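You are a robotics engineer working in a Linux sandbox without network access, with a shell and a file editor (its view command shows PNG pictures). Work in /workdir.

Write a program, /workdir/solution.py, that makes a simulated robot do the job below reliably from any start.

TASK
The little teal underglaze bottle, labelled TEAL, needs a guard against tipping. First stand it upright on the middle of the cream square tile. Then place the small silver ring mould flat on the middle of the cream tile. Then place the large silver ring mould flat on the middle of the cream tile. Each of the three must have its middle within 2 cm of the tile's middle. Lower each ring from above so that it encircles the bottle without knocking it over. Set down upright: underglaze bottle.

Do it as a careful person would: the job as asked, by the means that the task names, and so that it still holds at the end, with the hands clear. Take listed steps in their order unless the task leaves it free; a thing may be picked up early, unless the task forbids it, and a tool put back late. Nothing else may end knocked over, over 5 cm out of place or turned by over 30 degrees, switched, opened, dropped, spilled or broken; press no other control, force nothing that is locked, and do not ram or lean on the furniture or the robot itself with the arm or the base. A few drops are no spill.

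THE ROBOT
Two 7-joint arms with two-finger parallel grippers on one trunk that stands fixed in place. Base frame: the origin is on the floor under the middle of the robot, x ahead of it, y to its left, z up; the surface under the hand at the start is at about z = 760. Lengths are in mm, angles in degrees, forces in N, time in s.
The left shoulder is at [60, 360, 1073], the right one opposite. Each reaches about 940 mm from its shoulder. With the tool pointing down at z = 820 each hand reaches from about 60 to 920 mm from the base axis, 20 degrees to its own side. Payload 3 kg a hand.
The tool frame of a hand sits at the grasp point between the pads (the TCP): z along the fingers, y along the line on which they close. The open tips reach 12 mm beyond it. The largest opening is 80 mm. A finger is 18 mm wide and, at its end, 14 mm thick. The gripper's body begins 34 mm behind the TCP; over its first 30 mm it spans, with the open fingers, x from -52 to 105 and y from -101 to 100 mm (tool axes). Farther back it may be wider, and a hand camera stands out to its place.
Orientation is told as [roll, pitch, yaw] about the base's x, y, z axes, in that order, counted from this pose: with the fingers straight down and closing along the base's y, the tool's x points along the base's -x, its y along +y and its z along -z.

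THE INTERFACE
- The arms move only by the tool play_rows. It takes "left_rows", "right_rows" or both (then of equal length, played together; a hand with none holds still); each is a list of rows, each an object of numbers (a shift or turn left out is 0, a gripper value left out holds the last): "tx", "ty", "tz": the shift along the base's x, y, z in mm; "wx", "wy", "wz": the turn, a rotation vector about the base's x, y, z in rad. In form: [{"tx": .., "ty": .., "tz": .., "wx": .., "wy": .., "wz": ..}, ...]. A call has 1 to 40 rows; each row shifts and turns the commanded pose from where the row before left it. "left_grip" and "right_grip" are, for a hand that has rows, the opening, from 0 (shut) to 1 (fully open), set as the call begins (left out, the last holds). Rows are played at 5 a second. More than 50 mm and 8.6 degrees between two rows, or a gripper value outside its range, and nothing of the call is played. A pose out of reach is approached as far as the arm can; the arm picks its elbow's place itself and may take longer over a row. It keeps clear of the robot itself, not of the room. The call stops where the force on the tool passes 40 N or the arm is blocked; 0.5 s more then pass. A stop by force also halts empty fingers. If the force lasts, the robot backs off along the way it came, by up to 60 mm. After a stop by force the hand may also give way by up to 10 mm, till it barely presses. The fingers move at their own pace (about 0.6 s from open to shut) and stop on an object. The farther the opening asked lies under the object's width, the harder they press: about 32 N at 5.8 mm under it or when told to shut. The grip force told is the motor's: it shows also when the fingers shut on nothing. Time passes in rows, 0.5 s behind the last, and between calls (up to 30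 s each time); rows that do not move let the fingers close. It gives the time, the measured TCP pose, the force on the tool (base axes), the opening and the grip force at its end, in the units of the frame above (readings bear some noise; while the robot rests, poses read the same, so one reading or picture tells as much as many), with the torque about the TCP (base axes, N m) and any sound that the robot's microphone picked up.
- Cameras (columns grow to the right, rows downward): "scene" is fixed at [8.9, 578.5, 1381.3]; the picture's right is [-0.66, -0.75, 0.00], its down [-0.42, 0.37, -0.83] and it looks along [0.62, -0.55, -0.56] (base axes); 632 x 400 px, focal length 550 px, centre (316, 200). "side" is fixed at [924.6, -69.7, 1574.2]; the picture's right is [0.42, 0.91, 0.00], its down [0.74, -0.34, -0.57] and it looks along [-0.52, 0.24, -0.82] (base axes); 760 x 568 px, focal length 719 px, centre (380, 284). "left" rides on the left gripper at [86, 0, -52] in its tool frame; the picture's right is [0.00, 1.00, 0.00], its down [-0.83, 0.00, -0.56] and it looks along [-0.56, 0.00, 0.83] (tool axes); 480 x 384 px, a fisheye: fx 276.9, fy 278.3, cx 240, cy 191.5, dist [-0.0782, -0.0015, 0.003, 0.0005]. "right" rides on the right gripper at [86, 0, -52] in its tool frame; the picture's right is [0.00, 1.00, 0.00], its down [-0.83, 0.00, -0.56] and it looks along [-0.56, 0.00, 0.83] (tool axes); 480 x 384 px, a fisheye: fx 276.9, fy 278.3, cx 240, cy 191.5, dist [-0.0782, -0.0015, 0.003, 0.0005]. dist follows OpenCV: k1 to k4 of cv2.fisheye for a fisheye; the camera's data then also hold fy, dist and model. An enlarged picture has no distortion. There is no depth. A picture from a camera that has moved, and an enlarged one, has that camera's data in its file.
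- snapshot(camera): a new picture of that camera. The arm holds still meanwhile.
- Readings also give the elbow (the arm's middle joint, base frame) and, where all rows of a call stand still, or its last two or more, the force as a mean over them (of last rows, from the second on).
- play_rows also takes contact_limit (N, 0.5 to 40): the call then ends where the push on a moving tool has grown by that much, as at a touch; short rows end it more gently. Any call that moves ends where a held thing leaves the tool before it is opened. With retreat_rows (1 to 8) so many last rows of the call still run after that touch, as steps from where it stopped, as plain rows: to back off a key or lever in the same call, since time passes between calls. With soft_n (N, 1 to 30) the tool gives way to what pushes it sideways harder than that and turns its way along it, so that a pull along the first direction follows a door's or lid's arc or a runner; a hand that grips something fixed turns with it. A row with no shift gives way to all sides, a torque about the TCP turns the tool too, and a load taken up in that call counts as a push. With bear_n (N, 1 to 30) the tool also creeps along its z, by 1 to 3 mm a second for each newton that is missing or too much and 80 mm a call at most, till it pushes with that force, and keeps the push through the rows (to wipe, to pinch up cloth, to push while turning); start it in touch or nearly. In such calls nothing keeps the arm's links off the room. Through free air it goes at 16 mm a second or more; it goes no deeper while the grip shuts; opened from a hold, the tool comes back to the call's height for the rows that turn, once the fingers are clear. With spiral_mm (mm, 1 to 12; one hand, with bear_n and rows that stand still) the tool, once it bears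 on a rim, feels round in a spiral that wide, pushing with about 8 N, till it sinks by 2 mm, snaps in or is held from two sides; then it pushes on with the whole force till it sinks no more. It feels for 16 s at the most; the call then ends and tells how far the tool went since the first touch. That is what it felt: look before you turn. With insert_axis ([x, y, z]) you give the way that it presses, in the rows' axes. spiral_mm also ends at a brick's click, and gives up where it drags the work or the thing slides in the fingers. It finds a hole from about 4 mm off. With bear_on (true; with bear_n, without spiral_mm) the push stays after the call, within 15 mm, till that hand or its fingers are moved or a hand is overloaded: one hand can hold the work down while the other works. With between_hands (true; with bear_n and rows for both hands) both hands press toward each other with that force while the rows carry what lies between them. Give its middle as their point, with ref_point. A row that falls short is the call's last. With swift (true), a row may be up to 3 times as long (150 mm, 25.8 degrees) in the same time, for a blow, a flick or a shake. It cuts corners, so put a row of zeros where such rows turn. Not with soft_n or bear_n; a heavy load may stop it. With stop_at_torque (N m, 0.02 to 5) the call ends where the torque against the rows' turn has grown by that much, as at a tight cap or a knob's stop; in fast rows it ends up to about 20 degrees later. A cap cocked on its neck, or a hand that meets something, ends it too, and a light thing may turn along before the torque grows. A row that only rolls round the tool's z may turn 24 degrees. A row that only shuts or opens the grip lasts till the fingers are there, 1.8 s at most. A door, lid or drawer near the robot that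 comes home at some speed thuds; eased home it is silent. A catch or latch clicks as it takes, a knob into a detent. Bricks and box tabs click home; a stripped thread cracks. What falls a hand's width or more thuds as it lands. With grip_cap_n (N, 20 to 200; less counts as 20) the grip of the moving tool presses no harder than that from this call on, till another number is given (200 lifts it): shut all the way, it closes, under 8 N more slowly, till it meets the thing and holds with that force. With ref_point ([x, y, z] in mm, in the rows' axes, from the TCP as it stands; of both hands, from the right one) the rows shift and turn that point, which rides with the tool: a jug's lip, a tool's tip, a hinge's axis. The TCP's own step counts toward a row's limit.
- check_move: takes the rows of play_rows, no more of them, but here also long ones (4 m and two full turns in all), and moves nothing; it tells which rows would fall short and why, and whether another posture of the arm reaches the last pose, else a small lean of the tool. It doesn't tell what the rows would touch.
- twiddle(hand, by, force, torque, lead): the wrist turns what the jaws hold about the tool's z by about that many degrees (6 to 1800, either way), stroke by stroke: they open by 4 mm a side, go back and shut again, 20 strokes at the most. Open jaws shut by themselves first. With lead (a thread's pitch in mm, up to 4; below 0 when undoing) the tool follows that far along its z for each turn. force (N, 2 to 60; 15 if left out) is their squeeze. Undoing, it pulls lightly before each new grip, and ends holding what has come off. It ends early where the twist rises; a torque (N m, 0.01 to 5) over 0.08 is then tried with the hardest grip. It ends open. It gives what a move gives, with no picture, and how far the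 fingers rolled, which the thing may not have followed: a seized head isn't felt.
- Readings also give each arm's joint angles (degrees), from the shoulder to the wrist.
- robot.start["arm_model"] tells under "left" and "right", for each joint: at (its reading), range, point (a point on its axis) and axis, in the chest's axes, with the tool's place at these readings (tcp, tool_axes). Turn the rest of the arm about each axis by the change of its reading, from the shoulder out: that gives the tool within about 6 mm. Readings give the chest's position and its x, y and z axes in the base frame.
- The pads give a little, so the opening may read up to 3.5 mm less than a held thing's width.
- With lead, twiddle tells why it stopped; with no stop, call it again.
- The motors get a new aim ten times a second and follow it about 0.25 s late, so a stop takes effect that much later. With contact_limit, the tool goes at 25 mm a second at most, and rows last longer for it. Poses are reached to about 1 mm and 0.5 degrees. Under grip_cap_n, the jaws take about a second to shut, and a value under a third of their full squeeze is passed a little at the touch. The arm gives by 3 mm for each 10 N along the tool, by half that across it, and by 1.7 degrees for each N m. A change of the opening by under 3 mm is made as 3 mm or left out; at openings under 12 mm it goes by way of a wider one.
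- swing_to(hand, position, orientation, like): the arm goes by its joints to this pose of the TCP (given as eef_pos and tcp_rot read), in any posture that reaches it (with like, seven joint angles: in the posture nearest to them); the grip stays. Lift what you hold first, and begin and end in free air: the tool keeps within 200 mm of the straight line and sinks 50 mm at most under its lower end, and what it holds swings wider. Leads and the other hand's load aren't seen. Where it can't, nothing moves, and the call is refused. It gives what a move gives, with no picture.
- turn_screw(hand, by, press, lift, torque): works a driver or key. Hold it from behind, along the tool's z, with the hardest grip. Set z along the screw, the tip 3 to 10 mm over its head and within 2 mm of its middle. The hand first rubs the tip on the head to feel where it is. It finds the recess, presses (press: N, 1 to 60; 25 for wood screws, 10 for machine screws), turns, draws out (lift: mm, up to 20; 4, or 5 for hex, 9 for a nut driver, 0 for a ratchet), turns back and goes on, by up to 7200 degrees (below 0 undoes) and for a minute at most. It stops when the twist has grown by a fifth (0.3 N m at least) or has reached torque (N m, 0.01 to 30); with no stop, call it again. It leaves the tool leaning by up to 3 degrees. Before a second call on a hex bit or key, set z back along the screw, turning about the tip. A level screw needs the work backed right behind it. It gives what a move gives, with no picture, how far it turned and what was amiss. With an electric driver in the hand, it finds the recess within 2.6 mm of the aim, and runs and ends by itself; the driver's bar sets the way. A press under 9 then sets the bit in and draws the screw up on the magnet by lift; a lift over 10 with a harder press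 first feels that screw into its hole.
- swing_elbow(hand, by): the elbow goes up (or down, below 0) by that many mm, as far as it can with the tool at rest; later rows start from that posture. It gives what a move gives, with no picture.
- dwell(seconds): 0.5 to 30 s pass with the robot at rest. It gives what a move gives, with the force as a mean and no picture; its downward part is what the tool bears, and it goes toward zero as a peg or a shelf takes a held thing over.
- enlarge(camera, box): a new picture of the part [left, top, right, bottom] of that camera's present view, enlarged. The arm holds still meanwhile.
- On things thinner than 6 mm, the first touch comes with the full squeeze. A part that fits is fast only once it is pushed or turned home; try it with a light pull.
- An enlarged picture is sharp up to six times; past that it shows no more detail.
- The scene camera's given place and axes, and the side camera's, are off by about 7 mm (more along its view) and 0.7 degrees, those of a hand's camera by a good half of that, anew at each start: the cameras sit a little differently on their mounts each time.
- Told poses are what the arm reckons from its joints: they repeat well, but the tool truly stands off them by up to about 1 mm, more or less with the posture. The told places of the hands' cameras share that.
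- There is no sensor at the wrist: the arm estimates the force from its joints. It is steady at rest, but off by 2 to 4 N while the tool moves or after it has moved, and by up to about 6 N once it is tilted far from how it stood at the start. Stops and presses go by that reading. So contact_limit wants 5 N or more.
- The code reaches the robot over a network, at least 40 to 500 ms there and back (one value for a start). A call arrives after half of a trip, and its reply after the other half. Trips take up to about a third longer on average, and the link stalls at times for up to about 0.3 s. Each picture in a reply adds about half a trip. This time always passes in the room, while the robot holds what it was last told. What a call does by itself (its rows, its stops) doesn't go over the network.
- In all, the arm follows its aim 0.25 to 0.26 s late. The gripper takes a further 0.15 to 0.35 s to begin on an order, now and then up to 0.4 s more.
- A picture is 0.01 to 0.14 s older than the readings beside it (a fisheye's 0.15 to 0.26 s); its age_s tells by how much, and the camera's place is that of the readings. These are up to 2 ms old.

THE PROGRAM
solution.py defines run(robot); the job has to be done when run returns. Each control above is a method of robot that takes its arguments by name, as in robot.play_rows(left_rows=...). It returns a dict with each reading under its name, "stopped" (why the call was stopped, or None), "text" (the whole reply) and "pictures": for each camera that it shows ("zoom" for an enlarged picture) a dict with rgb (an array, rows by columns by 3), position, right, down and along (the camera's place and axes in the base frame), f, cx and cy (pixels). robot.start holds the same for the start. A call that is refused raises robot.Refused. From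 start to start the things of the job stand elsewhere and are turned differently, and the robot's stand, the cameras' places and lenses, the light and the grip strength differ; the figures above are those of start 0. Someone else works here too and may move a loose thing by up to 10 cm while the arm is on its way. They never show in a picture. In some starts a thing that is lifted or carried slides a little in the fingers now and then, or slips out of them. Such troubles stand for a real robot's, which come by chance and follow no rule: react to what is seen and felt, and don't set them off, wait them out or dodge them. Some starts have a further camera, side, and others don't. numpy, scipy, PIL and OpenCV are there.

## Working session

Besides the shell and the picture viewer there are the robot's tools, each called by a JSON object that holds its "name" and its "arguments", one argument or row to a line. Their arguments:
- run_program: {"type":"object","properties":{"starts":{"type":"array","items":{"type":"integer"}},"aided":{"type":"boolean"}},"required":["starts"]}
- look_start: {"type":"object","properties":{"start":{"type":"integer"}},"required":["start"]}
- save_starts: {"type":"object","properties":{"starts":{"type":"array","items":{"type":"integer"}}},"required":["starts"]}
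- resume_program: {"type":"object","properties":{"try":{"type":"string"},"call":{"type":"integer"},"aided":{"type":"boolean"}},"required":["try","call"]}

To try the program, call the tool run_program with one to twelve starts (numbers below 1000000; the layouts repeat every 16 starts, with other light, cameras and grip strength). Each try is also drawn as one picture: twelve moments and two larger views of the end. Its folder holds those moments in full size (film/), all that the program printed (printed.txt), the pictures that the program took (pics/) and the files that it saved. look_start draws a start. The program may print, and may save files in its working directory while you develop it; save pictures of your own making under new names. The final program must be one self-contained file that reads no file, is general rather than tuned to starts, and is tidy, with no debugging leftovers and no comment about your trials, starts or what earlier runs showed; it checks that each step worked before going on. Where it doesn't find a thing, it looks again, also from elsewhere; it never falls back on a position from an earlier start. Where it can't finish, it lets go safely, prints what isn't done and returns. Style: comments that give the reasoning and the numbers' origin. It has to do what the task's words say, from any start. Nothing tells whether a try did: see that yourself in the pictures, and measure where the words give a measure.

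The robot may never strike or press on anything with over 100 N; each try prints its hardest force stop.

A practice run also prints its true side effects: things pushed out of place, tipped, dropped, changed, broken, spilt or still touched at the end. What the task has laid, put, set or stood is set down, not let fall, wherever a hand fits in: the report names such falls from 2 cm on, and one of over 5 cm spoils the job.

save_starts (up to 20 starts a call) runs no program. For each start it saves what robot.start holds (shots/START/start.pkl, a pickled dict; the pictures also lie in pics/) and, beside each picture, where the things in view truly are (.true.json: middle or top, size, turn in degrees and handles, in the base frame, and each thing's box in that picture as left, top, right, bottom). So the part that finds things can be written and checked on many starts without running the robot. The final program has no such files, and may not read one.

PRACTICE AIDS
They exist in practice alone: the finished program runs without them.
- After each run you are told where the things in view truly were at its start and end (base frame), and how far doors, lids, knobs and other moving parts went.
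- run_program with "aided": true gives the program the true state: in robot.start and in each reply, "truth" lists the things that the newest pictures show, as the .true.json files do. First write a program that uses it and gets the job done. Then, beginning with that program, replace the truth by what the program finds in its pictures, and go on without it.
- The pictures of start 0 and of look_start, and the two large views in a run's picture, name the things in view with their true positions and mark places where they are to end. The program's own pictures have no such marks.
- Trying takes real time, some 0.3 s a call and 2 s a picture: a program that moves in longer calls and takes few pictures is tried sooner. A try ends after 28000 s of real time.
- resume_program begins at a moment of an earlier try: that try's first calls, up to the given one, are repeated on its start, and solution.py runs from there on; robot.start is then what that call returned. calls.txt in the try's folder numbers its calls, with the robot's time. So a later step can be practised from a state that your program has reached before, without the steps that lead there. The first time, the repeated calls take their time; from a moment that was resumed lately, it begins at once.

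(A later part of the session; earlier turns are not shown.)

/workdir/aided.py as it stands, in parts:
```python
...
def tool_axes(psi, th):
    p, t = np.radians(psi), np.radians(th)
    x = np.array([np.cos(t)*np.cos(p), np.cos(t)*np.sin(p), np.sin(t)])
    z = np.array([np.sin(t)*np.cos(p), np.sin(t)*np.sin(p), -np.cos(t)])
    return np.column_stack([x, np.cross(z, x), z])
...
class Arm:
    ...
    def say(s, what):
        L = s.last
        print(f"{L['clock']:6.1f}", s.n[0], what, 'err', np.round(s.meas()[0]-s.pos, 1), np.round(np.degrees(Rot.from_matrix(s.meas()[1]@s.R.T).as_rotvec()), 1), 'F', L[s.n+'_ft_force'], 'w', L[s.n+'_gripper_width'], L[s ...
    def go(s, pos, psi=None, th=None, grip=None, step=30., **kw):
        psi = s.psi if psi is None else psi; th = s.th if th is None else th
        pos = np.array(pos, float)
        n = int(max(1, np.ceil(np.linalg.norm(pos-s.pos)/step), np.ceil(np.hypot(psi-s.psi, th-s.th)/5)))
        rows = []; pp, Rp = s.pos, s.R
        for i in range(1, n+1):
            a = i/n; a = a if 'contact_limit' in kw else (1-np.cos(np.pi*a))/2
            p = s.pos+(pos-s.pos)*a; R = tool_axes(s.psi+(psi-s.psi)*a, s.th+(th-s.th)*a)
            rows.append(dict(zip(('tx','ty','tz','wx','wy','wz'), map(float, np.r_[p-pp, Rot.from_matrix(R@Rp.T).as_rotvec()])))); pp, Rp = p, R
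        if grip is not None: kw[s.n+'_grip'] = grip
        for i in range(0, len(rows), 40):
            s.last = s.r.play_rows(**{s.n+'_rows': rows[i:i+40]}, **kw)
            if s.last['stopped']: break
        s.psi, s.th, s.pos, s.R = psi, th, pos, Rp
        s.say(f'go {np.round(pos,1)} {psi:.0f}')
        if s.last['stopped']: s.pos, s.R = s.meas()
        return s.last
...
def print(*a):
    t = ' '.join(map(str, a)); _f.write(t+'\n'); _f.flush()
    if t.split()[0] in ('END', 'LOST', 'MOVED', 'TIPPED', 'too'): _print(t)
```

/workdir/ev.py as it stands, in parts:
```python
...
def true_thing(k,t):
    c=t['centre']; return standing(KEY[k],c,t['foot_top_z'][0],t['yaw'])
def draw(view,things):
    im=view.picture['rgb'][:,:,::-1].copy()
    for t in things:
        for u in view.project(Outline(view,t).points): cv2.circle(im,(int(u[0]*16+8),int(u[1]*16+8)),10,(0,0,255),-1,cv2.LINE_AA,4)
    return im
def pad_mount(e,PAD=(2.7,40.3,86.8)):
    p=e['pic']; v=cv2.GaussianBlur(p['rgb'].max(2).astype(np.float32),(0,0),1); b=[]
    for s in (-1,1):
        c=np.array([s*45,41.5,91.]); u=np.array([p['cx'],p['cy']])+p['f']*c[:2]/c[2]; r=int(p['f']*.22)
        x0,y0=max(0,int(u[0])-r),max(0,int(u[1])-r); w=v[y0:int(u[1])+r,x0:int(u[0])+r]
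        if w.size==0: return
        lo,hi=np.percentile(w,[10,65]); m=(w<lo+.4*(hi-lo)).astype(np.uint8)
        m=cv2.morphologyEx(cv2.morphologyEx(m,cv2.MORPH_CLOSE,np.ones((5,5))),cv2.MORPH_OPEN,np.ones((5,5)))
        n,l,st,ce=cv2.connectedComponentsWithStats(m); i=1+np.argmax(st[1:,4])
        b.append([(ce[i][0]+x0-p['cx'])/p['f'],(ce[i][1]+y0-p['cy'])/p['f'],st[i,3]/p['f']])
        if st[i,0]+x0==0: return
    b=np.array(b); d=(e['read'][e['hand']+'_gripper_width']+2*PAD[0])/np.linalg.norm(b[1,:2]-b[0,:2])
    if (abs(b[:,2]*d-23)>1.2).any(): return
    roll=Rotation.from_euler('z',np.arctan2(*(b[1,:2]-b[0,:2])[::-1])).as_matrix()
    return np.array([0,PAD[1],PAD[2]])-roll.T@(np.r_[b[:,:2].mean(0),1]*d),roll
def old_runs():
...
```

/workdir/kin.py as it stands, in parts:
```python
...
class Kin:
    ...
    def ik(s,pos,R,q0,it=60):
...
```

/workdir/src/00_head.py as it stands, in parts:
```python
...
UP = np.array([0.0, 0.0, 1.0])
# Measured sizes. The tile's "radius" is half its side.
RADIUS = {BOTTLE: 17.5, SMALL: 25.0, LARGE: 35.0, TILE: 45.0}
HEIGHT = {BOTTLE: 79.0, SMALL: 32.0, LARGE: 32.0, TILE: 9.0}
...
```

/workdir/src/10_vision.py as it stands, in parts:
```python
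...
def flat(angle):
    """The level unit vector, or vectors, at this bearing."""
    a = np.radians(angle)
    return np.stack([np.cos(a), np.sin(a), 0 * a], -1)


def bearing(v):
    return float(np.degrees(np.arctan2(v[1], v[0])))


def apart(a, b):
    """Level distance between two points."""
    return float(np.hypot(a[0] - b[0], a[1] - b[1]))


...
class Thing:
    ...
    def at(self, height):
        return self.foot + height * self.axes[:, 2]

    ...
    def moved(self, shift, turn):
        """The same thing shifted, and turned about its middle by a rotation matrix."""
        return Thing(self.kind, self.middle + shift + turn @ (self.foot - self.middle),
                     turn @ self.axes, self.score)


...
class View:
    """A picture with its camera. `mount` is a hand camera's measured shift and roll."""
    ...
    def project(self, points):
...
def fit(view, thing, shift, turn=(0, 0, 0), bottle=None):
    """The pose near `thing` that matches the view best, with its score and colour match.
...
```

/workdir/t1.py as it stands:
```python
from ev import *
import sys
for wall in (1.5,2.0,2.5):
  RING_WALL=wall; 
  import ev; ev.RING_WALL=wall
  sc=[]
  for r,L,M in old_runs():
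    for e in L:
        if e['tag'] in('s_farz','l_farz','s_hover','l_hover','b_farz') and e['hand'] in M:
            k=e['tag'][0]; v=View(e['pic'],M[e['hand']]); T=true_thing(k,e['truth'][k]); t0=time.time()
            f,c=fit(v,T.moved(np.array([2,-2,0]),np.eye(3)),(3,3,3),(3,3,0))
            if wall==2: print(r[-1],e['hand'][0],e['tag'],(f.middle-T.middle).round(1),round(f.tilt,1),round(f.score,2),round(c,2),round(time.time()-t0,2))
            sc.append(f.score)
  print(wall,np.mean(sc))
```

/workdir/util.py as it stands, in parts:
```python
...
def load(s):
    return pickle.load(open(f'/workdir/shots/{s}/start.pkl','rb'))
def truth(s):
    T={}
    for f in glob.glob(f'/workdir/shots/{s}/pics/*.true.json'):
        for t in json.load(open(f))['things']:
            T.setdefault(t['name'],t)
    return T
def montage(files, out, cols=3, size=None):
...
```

View /workdir/start0/pics/000_scene.png

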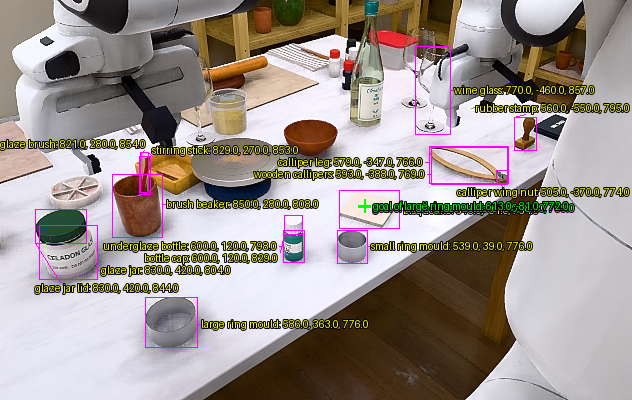

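View /workdir/start0/pics/000_side.png

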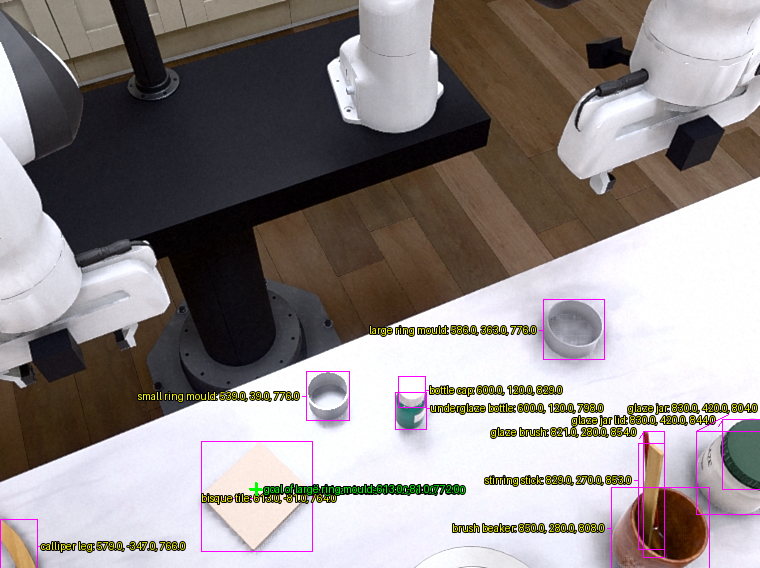

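```bash
cd /workdir && cat > t2.py <<'EOF'
from ev import *
rows=[]
for r,L,M in old_runs():
    for e in L:
        if e['tag'] in('s_farz','l_farz','s_hover','l_hover','s_far','l_far') and e['hand'] in M:
            k=e['tag'][0]; v=View(e['pic'],M[e['hand']]); T=true_thing(k,e['truth'][k])
            f,c=fit(v,T.moved(np.array([-2,0,8]),np.eye(3)),(3,3,3),(0,0,0))
            a=v.axes@(f.at(32)-v.position); b=v.axes@(T.at(32)-v.position)
            print(r[-1],e['hand'][0],e['tag'],a,b-a,round(f.score,2),M[e['hand']][0])
            if f.score>.68: rows.append((k,a,b))
A=[];y=[]
for k,a,b in rows:
    for i in range(3):
        A.append([a[i]*(k=='s'),a[i]*(k=='l')]+list(np.eye(3)[i])); y.append(b[i]-a[i])
x=np.linalg.lstsq(np.array(A),np.array(y),rcond=None)[0]; print(x*[100,100,1,1,1]); print((np.array(A)@x-y).reshape(-1,3).std(0))
print(json.dumps(truth(0)['small ring mould'])); print(json.dumps(truth(0)['large ring mould']))
EOF
python3 t2.py
```

```text
4 r s_far [  3.86  31.92 223.94] [-1.67  0.38  1.01] 0.62 [-2.94  0.36  7.71]
4 r s_farz [  3.09  31.94 213.95] [-0.89  0.36 11.  ] 0.82 [-2.94  0.36  7.71]
4 r s_hover [  2.85  51.53 116.38] [-0.94  0.85  6.61] 0.78 [-2.94  0.36  7.71]
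4 l l_far [ -0.37  34.27 221.06] [1.32 0.88 9.54] 0.63 [-0.76 -3.02  2.39]
4 l l_farz [  0.67  34.79 221.19] [0.08 0.33 9.31] 0.77 [-0.76 -3.02  2.39]
4 l l_hover [  1.23  54.59 122.73] [-0.41  0.15  5.85] 0.76 [-0.76 -3.02  2.39]
1 r s_far [  0.15  31.95 224.45] [-1.33 -1.16  4.25] 0.56 [ 0.43 -0.38  4.53]
1 r s_farz [ -0.58  31.92 216.69] [-0.69 -1.05 12.1 ] 0.77 [ 0.43 -0.38  4.53]
1 r s_hover [ -2.17  50.96 118.21] [ 0.13 -0.02  8.24] 0.78 [ 0.43 -0.38  4.53]
1 l l_far [  3.16  28.47 235.71] [-0.11 -1.19 -0.82] 0.59 [-3.85  3.62 -1.47]
1 l l_farz [  3.62  28.31 225.77] [-0.57 -0.97  9.19] 0.76 [-3.85  3.62 -1.47]
1 l l_hover [  3.17  47.46 126.5 ] [0.37 0.85 6.08] 0.77 [-3.85  3.62 -1.47]
2 r s_far [  3.82  30.7  228.11] [-1.33 -1.8  -1.98] 0.58 [-1.24  3.64  6.99]
2 r s_farz [  2.31  28.26 214.61] [ 0.01  0.62 11.63] 0.8 [-1.24  3.64  6.99]
2 r s_hover [  1.87  47.76 116.44] [-0.04  2.1   7.5 ] 0.8 [-1.24  3.64  6.99]
2 l l_far [  0.19  34.37 235.87] [-0.14 -1.46  3.17] 0.62 [-1.4  -1.44 -6.22]
2 l l_farz [  0.7   32.65 229.62] [-0.57  0.23  9.55] 0.8 [-1.4  -1.44 -6.22]
2 l l_hover [  1.64  52.64 131.  ] [-0.83  0.86  6.38] 0.73 [-1.4  -1.44 -6.22]
3 r s_far [  1.79  34.71 228.9 ] [-1.84 -1.29  5.04] 0.57 [-1.03 -1.25 -1.32]
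3 r s_farz [  2.24  32.67 222.16] [-2.28  0.85 11.95] 0.78 [-1.03 -1.25 -1.32]
3 r s_hover [  1.88  51.74 124.1 ] [-1.73  1.31  7.93] 0.78 [-1.03 -1.25 -1.32]
3 l l_far [ -2.24  34.03 239.24] [ 0.57 -2.2   0.53] 0.63 [-0.61 -1.02 -6.83]
3 l l_farz [ -0.33  33.13 230.79] [-1.18 -1.28  8.95] 0.84 [-0.61 -1.02 -6.83]
3 l l_hover [  0.84  52.36 131.49] [-1.35 -0.18  6.62] 0.8 [-0.61 -1.02 -6.83]
5 r s_far [ -0.28  32.3  232.51] [ 1.28 -2.28 -2.83] 0.63 [0.32 0.59 3.27]
5 r s_farz [  0.25  31.1  217.66] [ 0.7  -0.93 12.16] 0.78 [0.32 0.59 3.27]
5 r s_hover [ -0.31  50.41 120.08] [0.93 0.36 8.62] 0.76 [0.32 0.59 3.27]
5 l l_far [  0.19  30.76 235.18] [ 0.23 -1.94  6.18] 0.54 [-0.78  1.81 -7.88]
5 l l_farz [  0.72  30.02 231.8 ] [-0.27 -1.16  9.65] 0.75 [-0.78  1.81 -7.88]
5 l l_hover [  0.54  49.17 132.95] [-0.35 -0.33  6.65] 0.71 [-0.78  1.81 -7.88]
[ 4.25  2.93 -0.54 -1.33  2.61]
[0.79 0.71 0.41]
{"name": "small ring mould", "centre": [539.0, 39.0, 776.0], "size": [50.0, 50.0, 32.0], "yaw": -45.0, "tilt": 0, "foot_top_z": [760.0, 792.0], "box": [306, 371, 349, 420]}
{"name": "large ring mould", "centre": [586.0, 363.0, 776.0], "size": [70.0, 70.0, 32.0], "yaw": -53.0, "tilt": 0, "foot_top_z": [760.0, 792.0], "box": [543, 299, 604, 359]}
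```

```bash
cd /workdir && sed -i 's/SMALL: 25.0, LARGE: 35.0/SMALL: 26.0, LARGE: 36.0/' src/00_head.py && sed -i 's/PAD=(2.7,40.3,86.8)/PAD=(2.7,39.0,89.4)/' ev.py && python3 t1.py && cat > t3.py <<'EOF'
from ev import *
ims=[]
for r,L,M in old_runs():
    for e in L:
        if e['tag'] in('b_farz','b_hover','b_lift','s_nearz') and e['hand'] in M and r[-1] in '425':
            v=View(e['pic'],M[e['hand']]); T=true_thing('b',e['truth']['b'])
            ims.append(draw(v,[T]))
montage(ims,'viz/a.png',4,(400,400))
EOF
python3 t3.py; python3 -c "
from util import *
T=truth(0)
for k in T:
    if 'bottle' in k: print(T[k])"
```

```text
1.5 0.698986887258477
4 l b_farz [1.9 0.6 5.1] 6.5 0.62 0.98 0.06
4 r s_farz [ 0.3 -1.1 -0.4] 0.3 0.82 0.92 0.07
4 r s_hover [-0.8 -2.3 -0.6] 4.7 0.62 0.98 0.07
4 l l_farz [0.3 0.5 0.1] 0.5 0.81 0.98 0.07
4 l l_hover [ 0.3 -0.3 -0.5] 0.5 0.8 1.0 0.07
1 r b_farz [ 0.8 -0.   5.3] 6.8 0.64 0.97 0.06
1 r s_farz [-0.9 -0.4 -1.4] 1.1 0.8 1.0 0.07
1 r s_hover [-1.6  1.8  0.9] 4.6 0.62 0.96 0.07
1 l l_farz [-0.7 -0.2 -1. ] 0.5 0.77 0.97 0.07
1 l l_hover [ 0.7 -0.4 -0.2] 0.2 0.78 0.98 0.07
2 l b_farz [2.6 0.3 6. ] 7.3 0.59 0.99 0.06
2 r s_farz [ 1.1 -0.7 -1.6] 1.0 0.8 0.96 0.07
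2 r s_hover [ 1.1 -0.7  0.2] 0.3 0.81 0.91 0.07
2 l l_farz [-2.9 -3.5  7.3] 11.7 0.6 0.94 0.07
2 l l_hover [ 1.  -0.4 -0. ] 0.1 0.75 1.0 0.07
3 r b_farz [ 2.  -2.5 -5.8] 1.1 0.67 0.89 0.07
3 r s_farz [-0.3 -2.7 -1.3] 1.4 0.79 0.99 0.07
3 r s_hover [-1.4  0.5  1. ] 7.3 0.62 0.95 0.07
3 l l_farz [-1.7 -2.8 -1.1] 6.8 0.68 0.99 0.07
3 l l_hover [ 0.3 -1.4 -0. ] 0.2 0.82 1.0 0.07
5 r b_farz [ 0.  -0.8  6.9] 7.3 0.67 0.97 0.06
5 r s_farz [-0.9 -0.9 -0.1] 0.1 0.79 1.0 0.07
5 r s_hover [-1.1 -0.6  0.6] 0.4 0.78 1.0 0.07
5 l l_farz [-0.8 -0.6 -0. ] 0.3 0.77 0.97 0.07
5 l l_hover [-0.3 -0.5 -0.1] 0.3 0.74 1.0 0.07
2.0 0.7273243658615045
2.5 0.6743126623450576
{'name': 'underglaze bottle', 'centre': [600.0, 120.0, 798.0], 'size': [35.0, 35.0, 76.0], 'yaw': 180.0, 'tilt': 0, 'foot_top_z': [760.0, 836.0], 'box': [395, 392, 426, 429]}
{'name': 'bottle cap', 'centre': [600.0, 120.0, 829.0], 'size': [30.0, 30.0, 20.0], 'yaw': 180.0, 'tilt': 0, 'foot_top_z': [819.0, 839.0], 'box': [398, 376, 425, 407]}
```

View /workdir/viz/a.png

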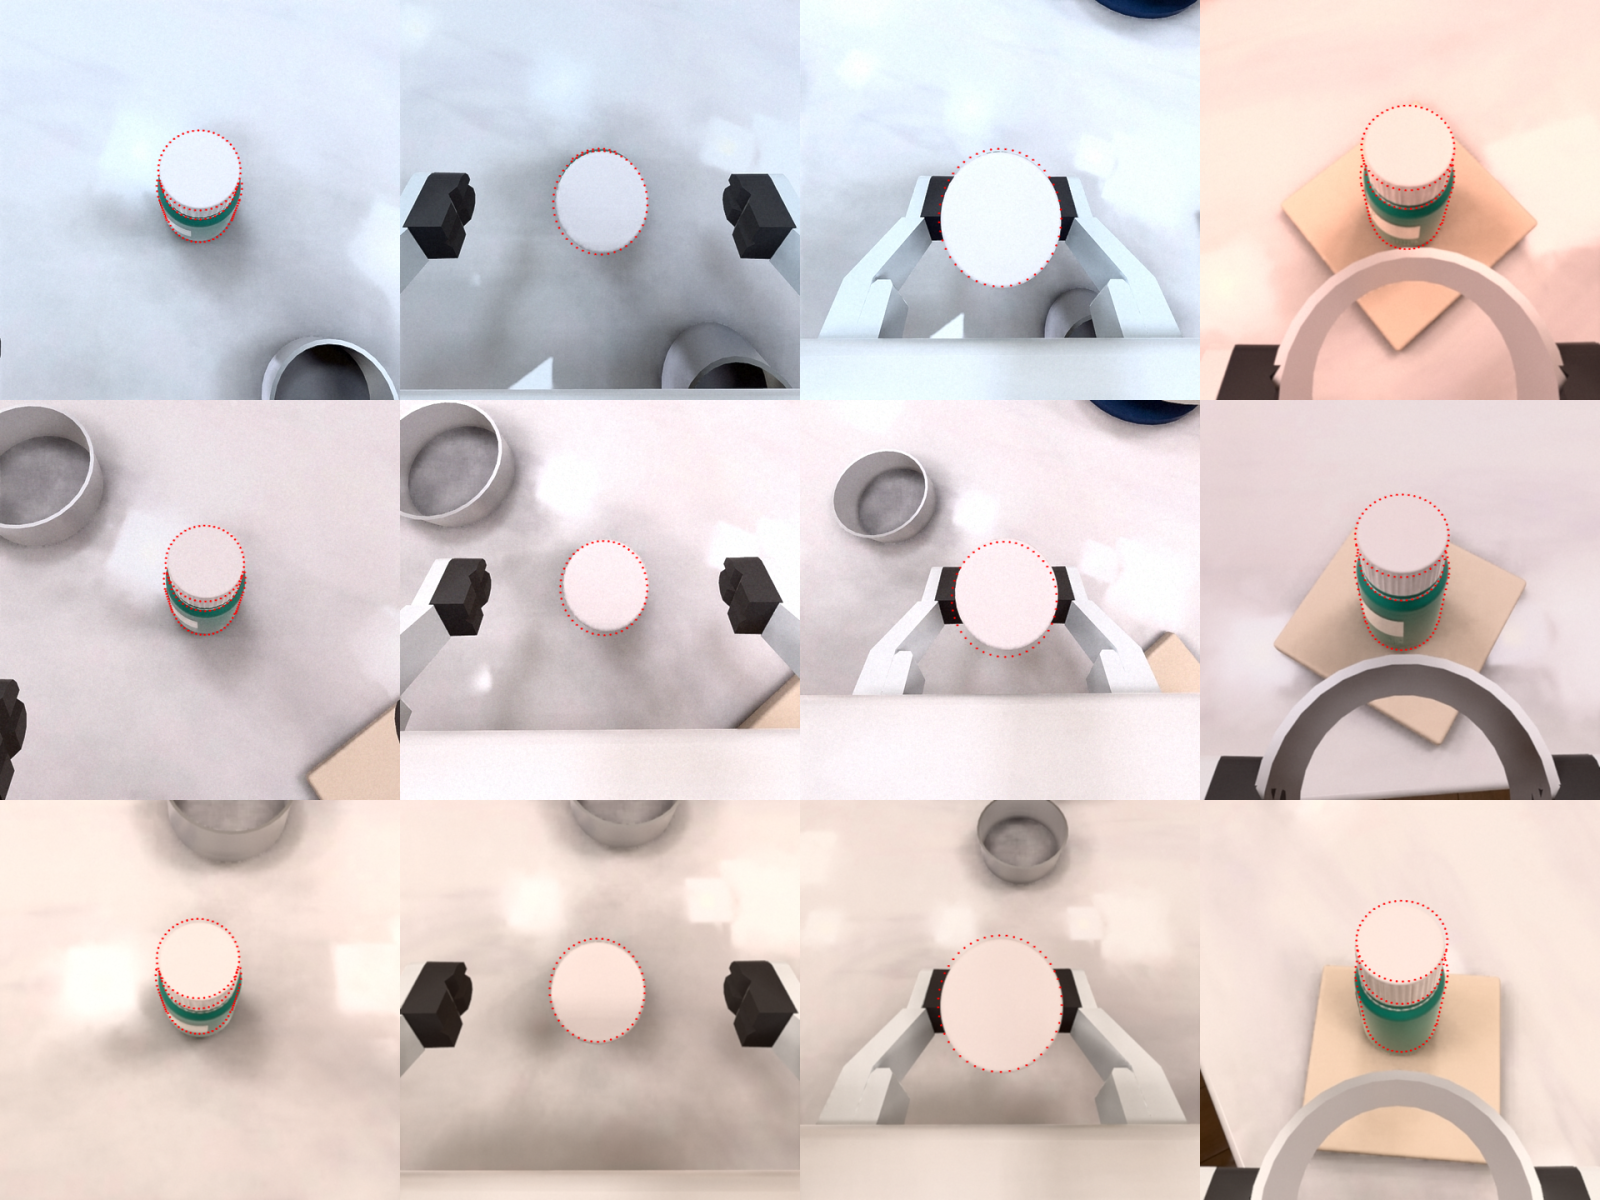

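```bash
cd /workdir && cat > t4.py <<'EOF'
from kin import *
for s in range(16):
    st=load(s); T=truth(s)
    print(s,np.round(st['left_eef_pos']).astype(int),np.round(st['right_eef_pos']).astype(int),np.round(st['left_tcp_rot']),np.round(st['chest position']),[tuple(int(v) for v in T[n]['centre'][:2]) if n in T else None for n in ('underglaze bottle','bisque tile','small ring mould','large ring mould','wooden callipers')])
st=load(0);K=Kin(st,'right'); print(K.rng.T)
for fam,sg,seed in (('A',-1,[0,40,0,110,-120,40,-50]),('B',1,[0,40,0,110,120,40,50])):
  for z in (787,900):
    out=[]
    for d in (10,20,30,40,50,60,70,80,90):
        ok=[]
        q=np.array(seed,float)
        for r in range(600,940,10):
            pos=np.array([60+r,-360,z]); R=tool_axes(sg*d,55)
            q2,e,P=K.ik(pos,R,q,30 if r>600 else 60)
            if e>1: break
            q=q2; ok.append((r,np.linalg.norm(pos-210*R[:,2]-[60,-360,1073]),q))
        out.append(f"{d}:{ok[-1][0]}/{ok[-1][1]:.0f}/j5={ok[0][2][4]:.0f},{ok[-1][2][4]:.0f}/j4={ok[-1][2][3]:.0f}" if ok else f'{d}:x')
    print(fam,z,' '.join(out))
EOF
python3 t4.py
```

```text
0 [ 582  372 1070] [ 494 -190  979] [0. 0. 0.] [   0.    0. 1073.] [(600, 120), (613, -81), (539, 39), (586, 363), (593, -388)]
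1 [523 234 985] [ 666 -172  984] [0. 0. 0.] [   0.   -0. 1073.] [(650, 70), (555, 107), (632, -188), (720, 231), (643, -438)]
2 [ 598  285 1054] [ 537 -141  980] [ 0. -0.  0.] [  -0.   -0. 1073.] [(650, 170), (602, 34), (669, -238), (676, 281), (643, -338)]
3 [ 539  199 1043] [ 466 -231 1006] [0. 0. 0.] [  -0.   -0. 1073.] [(600, 70), (596, -62), (622, -303), (626, 287), (593, -438)]
4 [ 538  183 1019] [ 525 -231  969] [0. 0. 0.] [   0.   -0. 1073.] [(650, 120), (656, 2), (569, -238), (558, 200), (643, -388)]
5 [ 620  230 1053] [ 632 -293 1016] [0. 0. 0.] [   0.   -0. 1073.] [(650, 120), (611, -146), (776, -129), (765, 102), (643, -388)]
6 [ 616  164 1007] [ 477 -253 1016] [0. 0. 0.] [   0.   -0. 1073.] [(650, 20), (646, -116), (556, -389), (564, 108), (643, -488)]
7 [ 533  154 1066] [ 430 -310  974] [ 0.  0. -0.] [   0.    0. 1073.] [(650, 20), (579, -256), (795, -178), (747, 104), (643, -488)]
8 [ 501  152 1060] [ 562 -279 1070] [0. 0. 0.] [  -0.    0. 1073.] [(650, 70), (572, -257), (555, -103), (553, 129), (643, -438)]
9 [ 532  201 1035] [ 506 -266 1046] [ 0. -0. -0.] [   0.    0. 1073.] [(700, 120), (687, -72), (809, -171), (666, 202), (693, -388)]
10 [611 205 986] [ 543 -205 1034] [ 0. -0. -0.] [  -0.   -0. 1073.] [(700, 70), (712, -93), (699, -337), (625, 377), (693, -438)]
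11 [508 182 980] [ 510 -332  970] [0. 0. 0.] [   0.   -0. 1073.] [(600, 70), (506, -151), (706, -185), (715, 41), (593, -438)]
12 [ 657  227 1005] [ 524 -236 1003] [ 0. -0.  0.] [  -0.   -0. 1073.] [(650, 20), (773, -194), (706, -326), (604, 319), (643, -488)]
13 [ 503  118 1038] [ 489 -252 1017] [ 0.  0. -0.] [  -0.   -0. 1073.] [(650, 20), (575, -154), (745, -168), (771, 84), (643, -488)]
14 [586 169 998] [ 634 -290  992] [ 0.  0. -0.] [  -0.   -0. 1073.] [(700, 70), (725, -173), (601, -227), (835, 149), (693, -438)]
15 [ 483   47 1009] [ 408 -328 1045] [ 0.  0. -0.] [  -0.    0. 1073.] [(650, 20), (561, -192), (600, -398), (707, -100), (643, -488)]
[[-164.  -99. -164.    6. -164.  -33. -209.]
 [ 164.   99.  164.  174.  164.  179.  119.]]
A 787 10:x 20:890/749/j5=-146,-76/j4=37 30:890/764/j5=-130,-76/j4=34 40:880/774/j5=-116,-76/j4=37 50:870/788/j5=-102,-70/j4=31 60:850/796/j5=-90,-67/j4=32 70:820/796/j5=-79,-64/j4=40 80:800/806/j5=-69,-56/j4=26 90:770/806/j5=-60,-53/j4=28
A 900 10:920/753/j5=-155,-66/j4=36 20:920/762/j5=-136,-60/j4=35 30:920/778/j5=-120,-39/j4=25 40:900/778/j5=-105,-67/j4=40 50:890/792/j5=-93,-64/j4=32 60:870/800/j5=-82,-61/j4=29 70:840/799/j5=-73,-60/j4=38 80:810/800/j5=-64,-57/j4=40 90:780/800/j5=-57,-53/j4=39
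B 787 10:890/740/j5=161,89/j4=33 20:890/749/j5=146,76/j4=37 30:890/764/j5=130,76/j4=34 40:880/774/j5=116,76/j4=37 50:870/788/j5=102,70/j4=31 60:850/796/j5=90,67/j4=32 70:820/796/j5=79,64/j4=40 80:800/806/j5=69,56/j4=26 90:770/806/j5=60,53/j4=28
B 900 10:900/733/j5=154,82/j4=50 20:910/752/j5=136,70/j4=44 30:910/768/j5=119,68/j4=40 40:900/778/j5=105,67/j4=40 50:890/792/j5=93,64/j4=32 60:870/800/j5=82,61/j4=29 70:840/799/j5=73,60/j4=38 80:810/800/j5=64,57/j4=40 90:780/800/j5=57,53/j4=39
```

```bash
cd /workdir && cat > src/30_arm.py <<'EOF'


# -------------------------------------------------------------------- the arms

WORK_LEAN, SURVEY_LEAN = 55.0, 40.0
OPEN = 80.0
LEVEL_TOOL = np.diag([-1.0, 1.0, -1.0])  # the tool's axes at roll = pitch = yaw = 0
HIGH_Z = 1080.0  # the hand passes over the tallest things on the bench, 300 mm high

# The leaning hand is turned outward (+1) or inward (-1) from the line of its arm:
# in line with the forearm the wrist would flip. Each way is a posture of its own,
# named here by rough joint angles of the left arm with the hand high in front of it.
POSTURES = {1: [20, -20, 0, 150, -60, 30, -100], -1: [20, -20, 0, 150, 90, 35, 60]}


class Setback(Exception):
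    """A step did not go as planned, and has to begin anew with a look."""


def tool_axes(heading, lean):
    """The tool's axes with the fingers leaning from straight down toward the heading."""
    ahead, (c, s, _) = flat(heading), flat(lean)
    return np.column_stack([c * ahead + s * UP, flat(heading - 90), s * ahead - c * UP])


class Arm:
    def __init__(self, robot, name):
        self.robot, self.name = robot, name
        self.side = 1 if name == "left" else -1
        self.shoulder = np.array([60.0, 360.0 * self.side, 1073.0])
        self.reply = robot.start
        self.mount = None
        self.posture = 1
        self.heading, self.lean = 180.0 * self.side, 0.0
        self.aim, self.aim_axes = self.position, self.axes
        self.lens = robot.start["pictures"][name]
        camera = View(self.lens)
        self.camera_place = (camera.position - self.position) @ self.axes
        self.camera_axes = camera.axes @ self.axes

    @property
    def position(self):
        return np.array(self.reply[self.name + "_eef_pos"], float)

    @property
    def axes(self):
        turn = Rotation.from_euler("xyz", self.reply[self.name + "_tcp_rot"], degrees=True)
        return turn.as_matrix() @ LEVEL_TOOL

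    @property
    def width(self):
        return self.reply[self.name + "_gripper_width"]

    def heading_at(self, place, twist):
        """The heading that is turned outward by `twist` from the arm's line to a place."""
        return bearing(np.subtract(place[:2], self.shoulder[:2])) + self.side * twist

    def reaches(self, place, twist):
        # From the arm's model: 890 mm at a twist of 20 degrees, 850 at 60, 770 at 90.
        return 400 < apart(place, self.shoulder) < 860 - 0.02 * (abs(twist) - 20) ** 2

    def follow(self, path, step, contact=None):
        """Go through the rows (x, y, z, heading, lean) of path, `step` mm a row at most.

        Returns False where a touch ended a move with a contact limit.
        """
        path = np.vstack([[*self.aim, self.heading, self.lean], path])
        legs = np.diff(path, axis=0)
        marks = np.cumsum([0, *(np.maximum(np.linalg.norm(legs[:, :3], axis=1) / step,
                                           np.linalg.norm(legs[:, 3:], axis=1) / 6) + 1e-6)])
        if contact:
            parts = np.linspace(0, 1, int(marks[-1]) + 2)
        else:  # ease in and out, so that nothing is jerked
            parts = (1 - np.cos(np.linspace(0, np.pi, int(marks[-1] * np.pi / 2) + 2))) / 2
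        poses = np.column_stack([np.interp(parts[1:] * marks[-1], marks, c) for c in path.T])
        limit = {"contact_limit": contact} if contact else {}
        for first in range(0, len(poses), 40):
            rows = []
            for *place, self.heading, self.lean in poses[first:first + 40]:
                place, axes = np.array(place), tool_axes(self.heading, self.lean)
                turn = Rotation.from_matrix(axes @ self.aim_axes.T).as_rotvec()
                rows.append(dict(zip(("tx", "ty", "tz", "wx", "wy", "wz"),
                                     map(float, [*(place - self.aim), *turn]))))
                self.aim, self.aim_axes = place, axes
            self.reply = self.robot.play_rows(**{self.name + "_rows": rows}, **limit)
            stopped = self.reply["stopped"]
            if stopped or np.linalg.norm(self.position - self.aim) > 8:
                self.aim_here()
                if stopped and contact:
                    return False
                raise Setback(f"the {self.name} arm stopped short ({stopped or 'out of reach'})")
        return True

    def aim_here(self):
        """After a stop, further rows count from where the tool came to rest."""
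        self.aim, self.aim_axes = self.position, self.axes
        heading = bearing(self.aim_axes[:, 1]) + 90
        self.heading += (heading - self.heading + 180) % 360 - 180
        self.lean = float(np.degrees(np.arctan2(self.aim_axes[2, 0], -self.aim_axes[2, 2])))

    def go(self, place, heading=None, lean=None, step=40.0, contact=None):
        heading = self.heading if heading is None else heading
        return self.follow([[*place, heading, self.lean if lean is None else lean]], step, contact)

    def swing(self, place, heading, lean, posture):
        axes = tool_axes(heading, lean)
        angles = Rotation.from_matrix(axes @ LEVEL_TOOL).as_euler("xyz", degrees=True)
        self.reply = self.robot.swing_to(hand=self.name, position=[float(v) for v in place],
                                         orientation=angles.tolist(), like=POSTURES[posture])
        self.aim, self.aim_axes = np.array(place, float), axes
        self.heading, self.lean, self.posture = heading, lean, posture

    def grip(self, opening):
        self.reply = self.robot.play_rows(**{self.name + "_rows": [{}],
                                             self.name + "_grip": min(opening / OPEN, 1.0)})

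    def camera(self):
        """The hand camera as it stands now, without a picture of its own."""
        right, down, along = self.camera_axes @ self.axes.T
        return View(dict(self.lens, right=right, down=down, along=along,
                         position=self.position + self.axes @ self.camera_place), self.mount)

    def look(self, point=None, radius=None):
        return look(self.robot, self.name, self.camera(), self.mount, point, radius)


def look(robot, name, camera, mount=None, point=None, radius=None):
    """A new view from a camera: all of it, or the ball round a point enlarged."""
    if point is None:
        return View(robot.snapshot(camera=name)["pictures"][name], mount)
    half = camera.focal[0] * radius / np.linalg.norm(point - camera.position)
    half = min(half, camera.size.min() / 2)
    middle = np.clip(camera.project(point), half, camera.size - half)
    reply = robot.enlarge(camera=name, box=[*map(float, middle - half), *map(float, middle + half)])
    return View(reply["pictures"]["zoom"], mount)
EOF
cat > exp.py <<'EOF'

import pickle
LOG=[]
def keep(tag,a,v):
    LOG.append(dict(tag=tag,hand=a.name,pic=v.picture,read={k:x for k,x in a.reply.items() if k not in('pictures','truth','text')}))
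def run(robot):
    arms=[Arm(robot,'left'),Arm(robot,'right')]
    try:
        for a in arms:
            a.follow([[*a.aim[:2],HIGH_Z,a.heading,a.lean]],40)
            p=(470,420*a.side,HIGH_Z)
            a.swing(p,a.heading_at(p,32),SURVEY_LEAN,1)
        for a in arms:
            for x,y in ((480,180),(700,230),(470,420)):
                p=(x,y*a.side,HIGH_Z)
                a.go(p,a.heading_at(p,32),SURVEY_LEAN); keep('survey',a,a.look())
                if x==700:
                    for q in ((700,230*a.side,1040),(640,120*a.side,1020)):
                        a.go(q,a.heading_at(q,32),WORK_LEAN); keep('pads',a,a.look(a.position,68))
    finally:
        pickle.dump(LOG,open('log.pkl','wb'))
        print([np.round(e['read'][e['hand']+'_joint angles']).astype(int).tolist() for e in LOG if e['tag']=='survey'], LOG[-1]['read']['clock'])
EOF
cat src/00_head.py src/10_vision.py src/30_arm.py exp.py > solution.py; python3 -c "
exec(open('solution.py').read())
print(tool_axes(30,55).round(3), np.linalg.det(tool_axes(30,55)), tool_axes(180,0).round(3))
import aided; print(aided.tool_axes(30,55).round(3))"; rm -f full.txt
```

```text
[[ 0.497  0.5    0.709]
 [ 0.287 -0.866  0.41 ]
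 [ 0.819 -0.    -0.574]] 1.0000000000000002 [[-1.  0. -0.]
 [ 0.  1.  0.]
 [ 0.  0. -1.]]
[[ 0.497  0.5    0.709]
 [ 0.287 -0.866  0.41 ]
 [ 0.819  0.    -0.574]]
```

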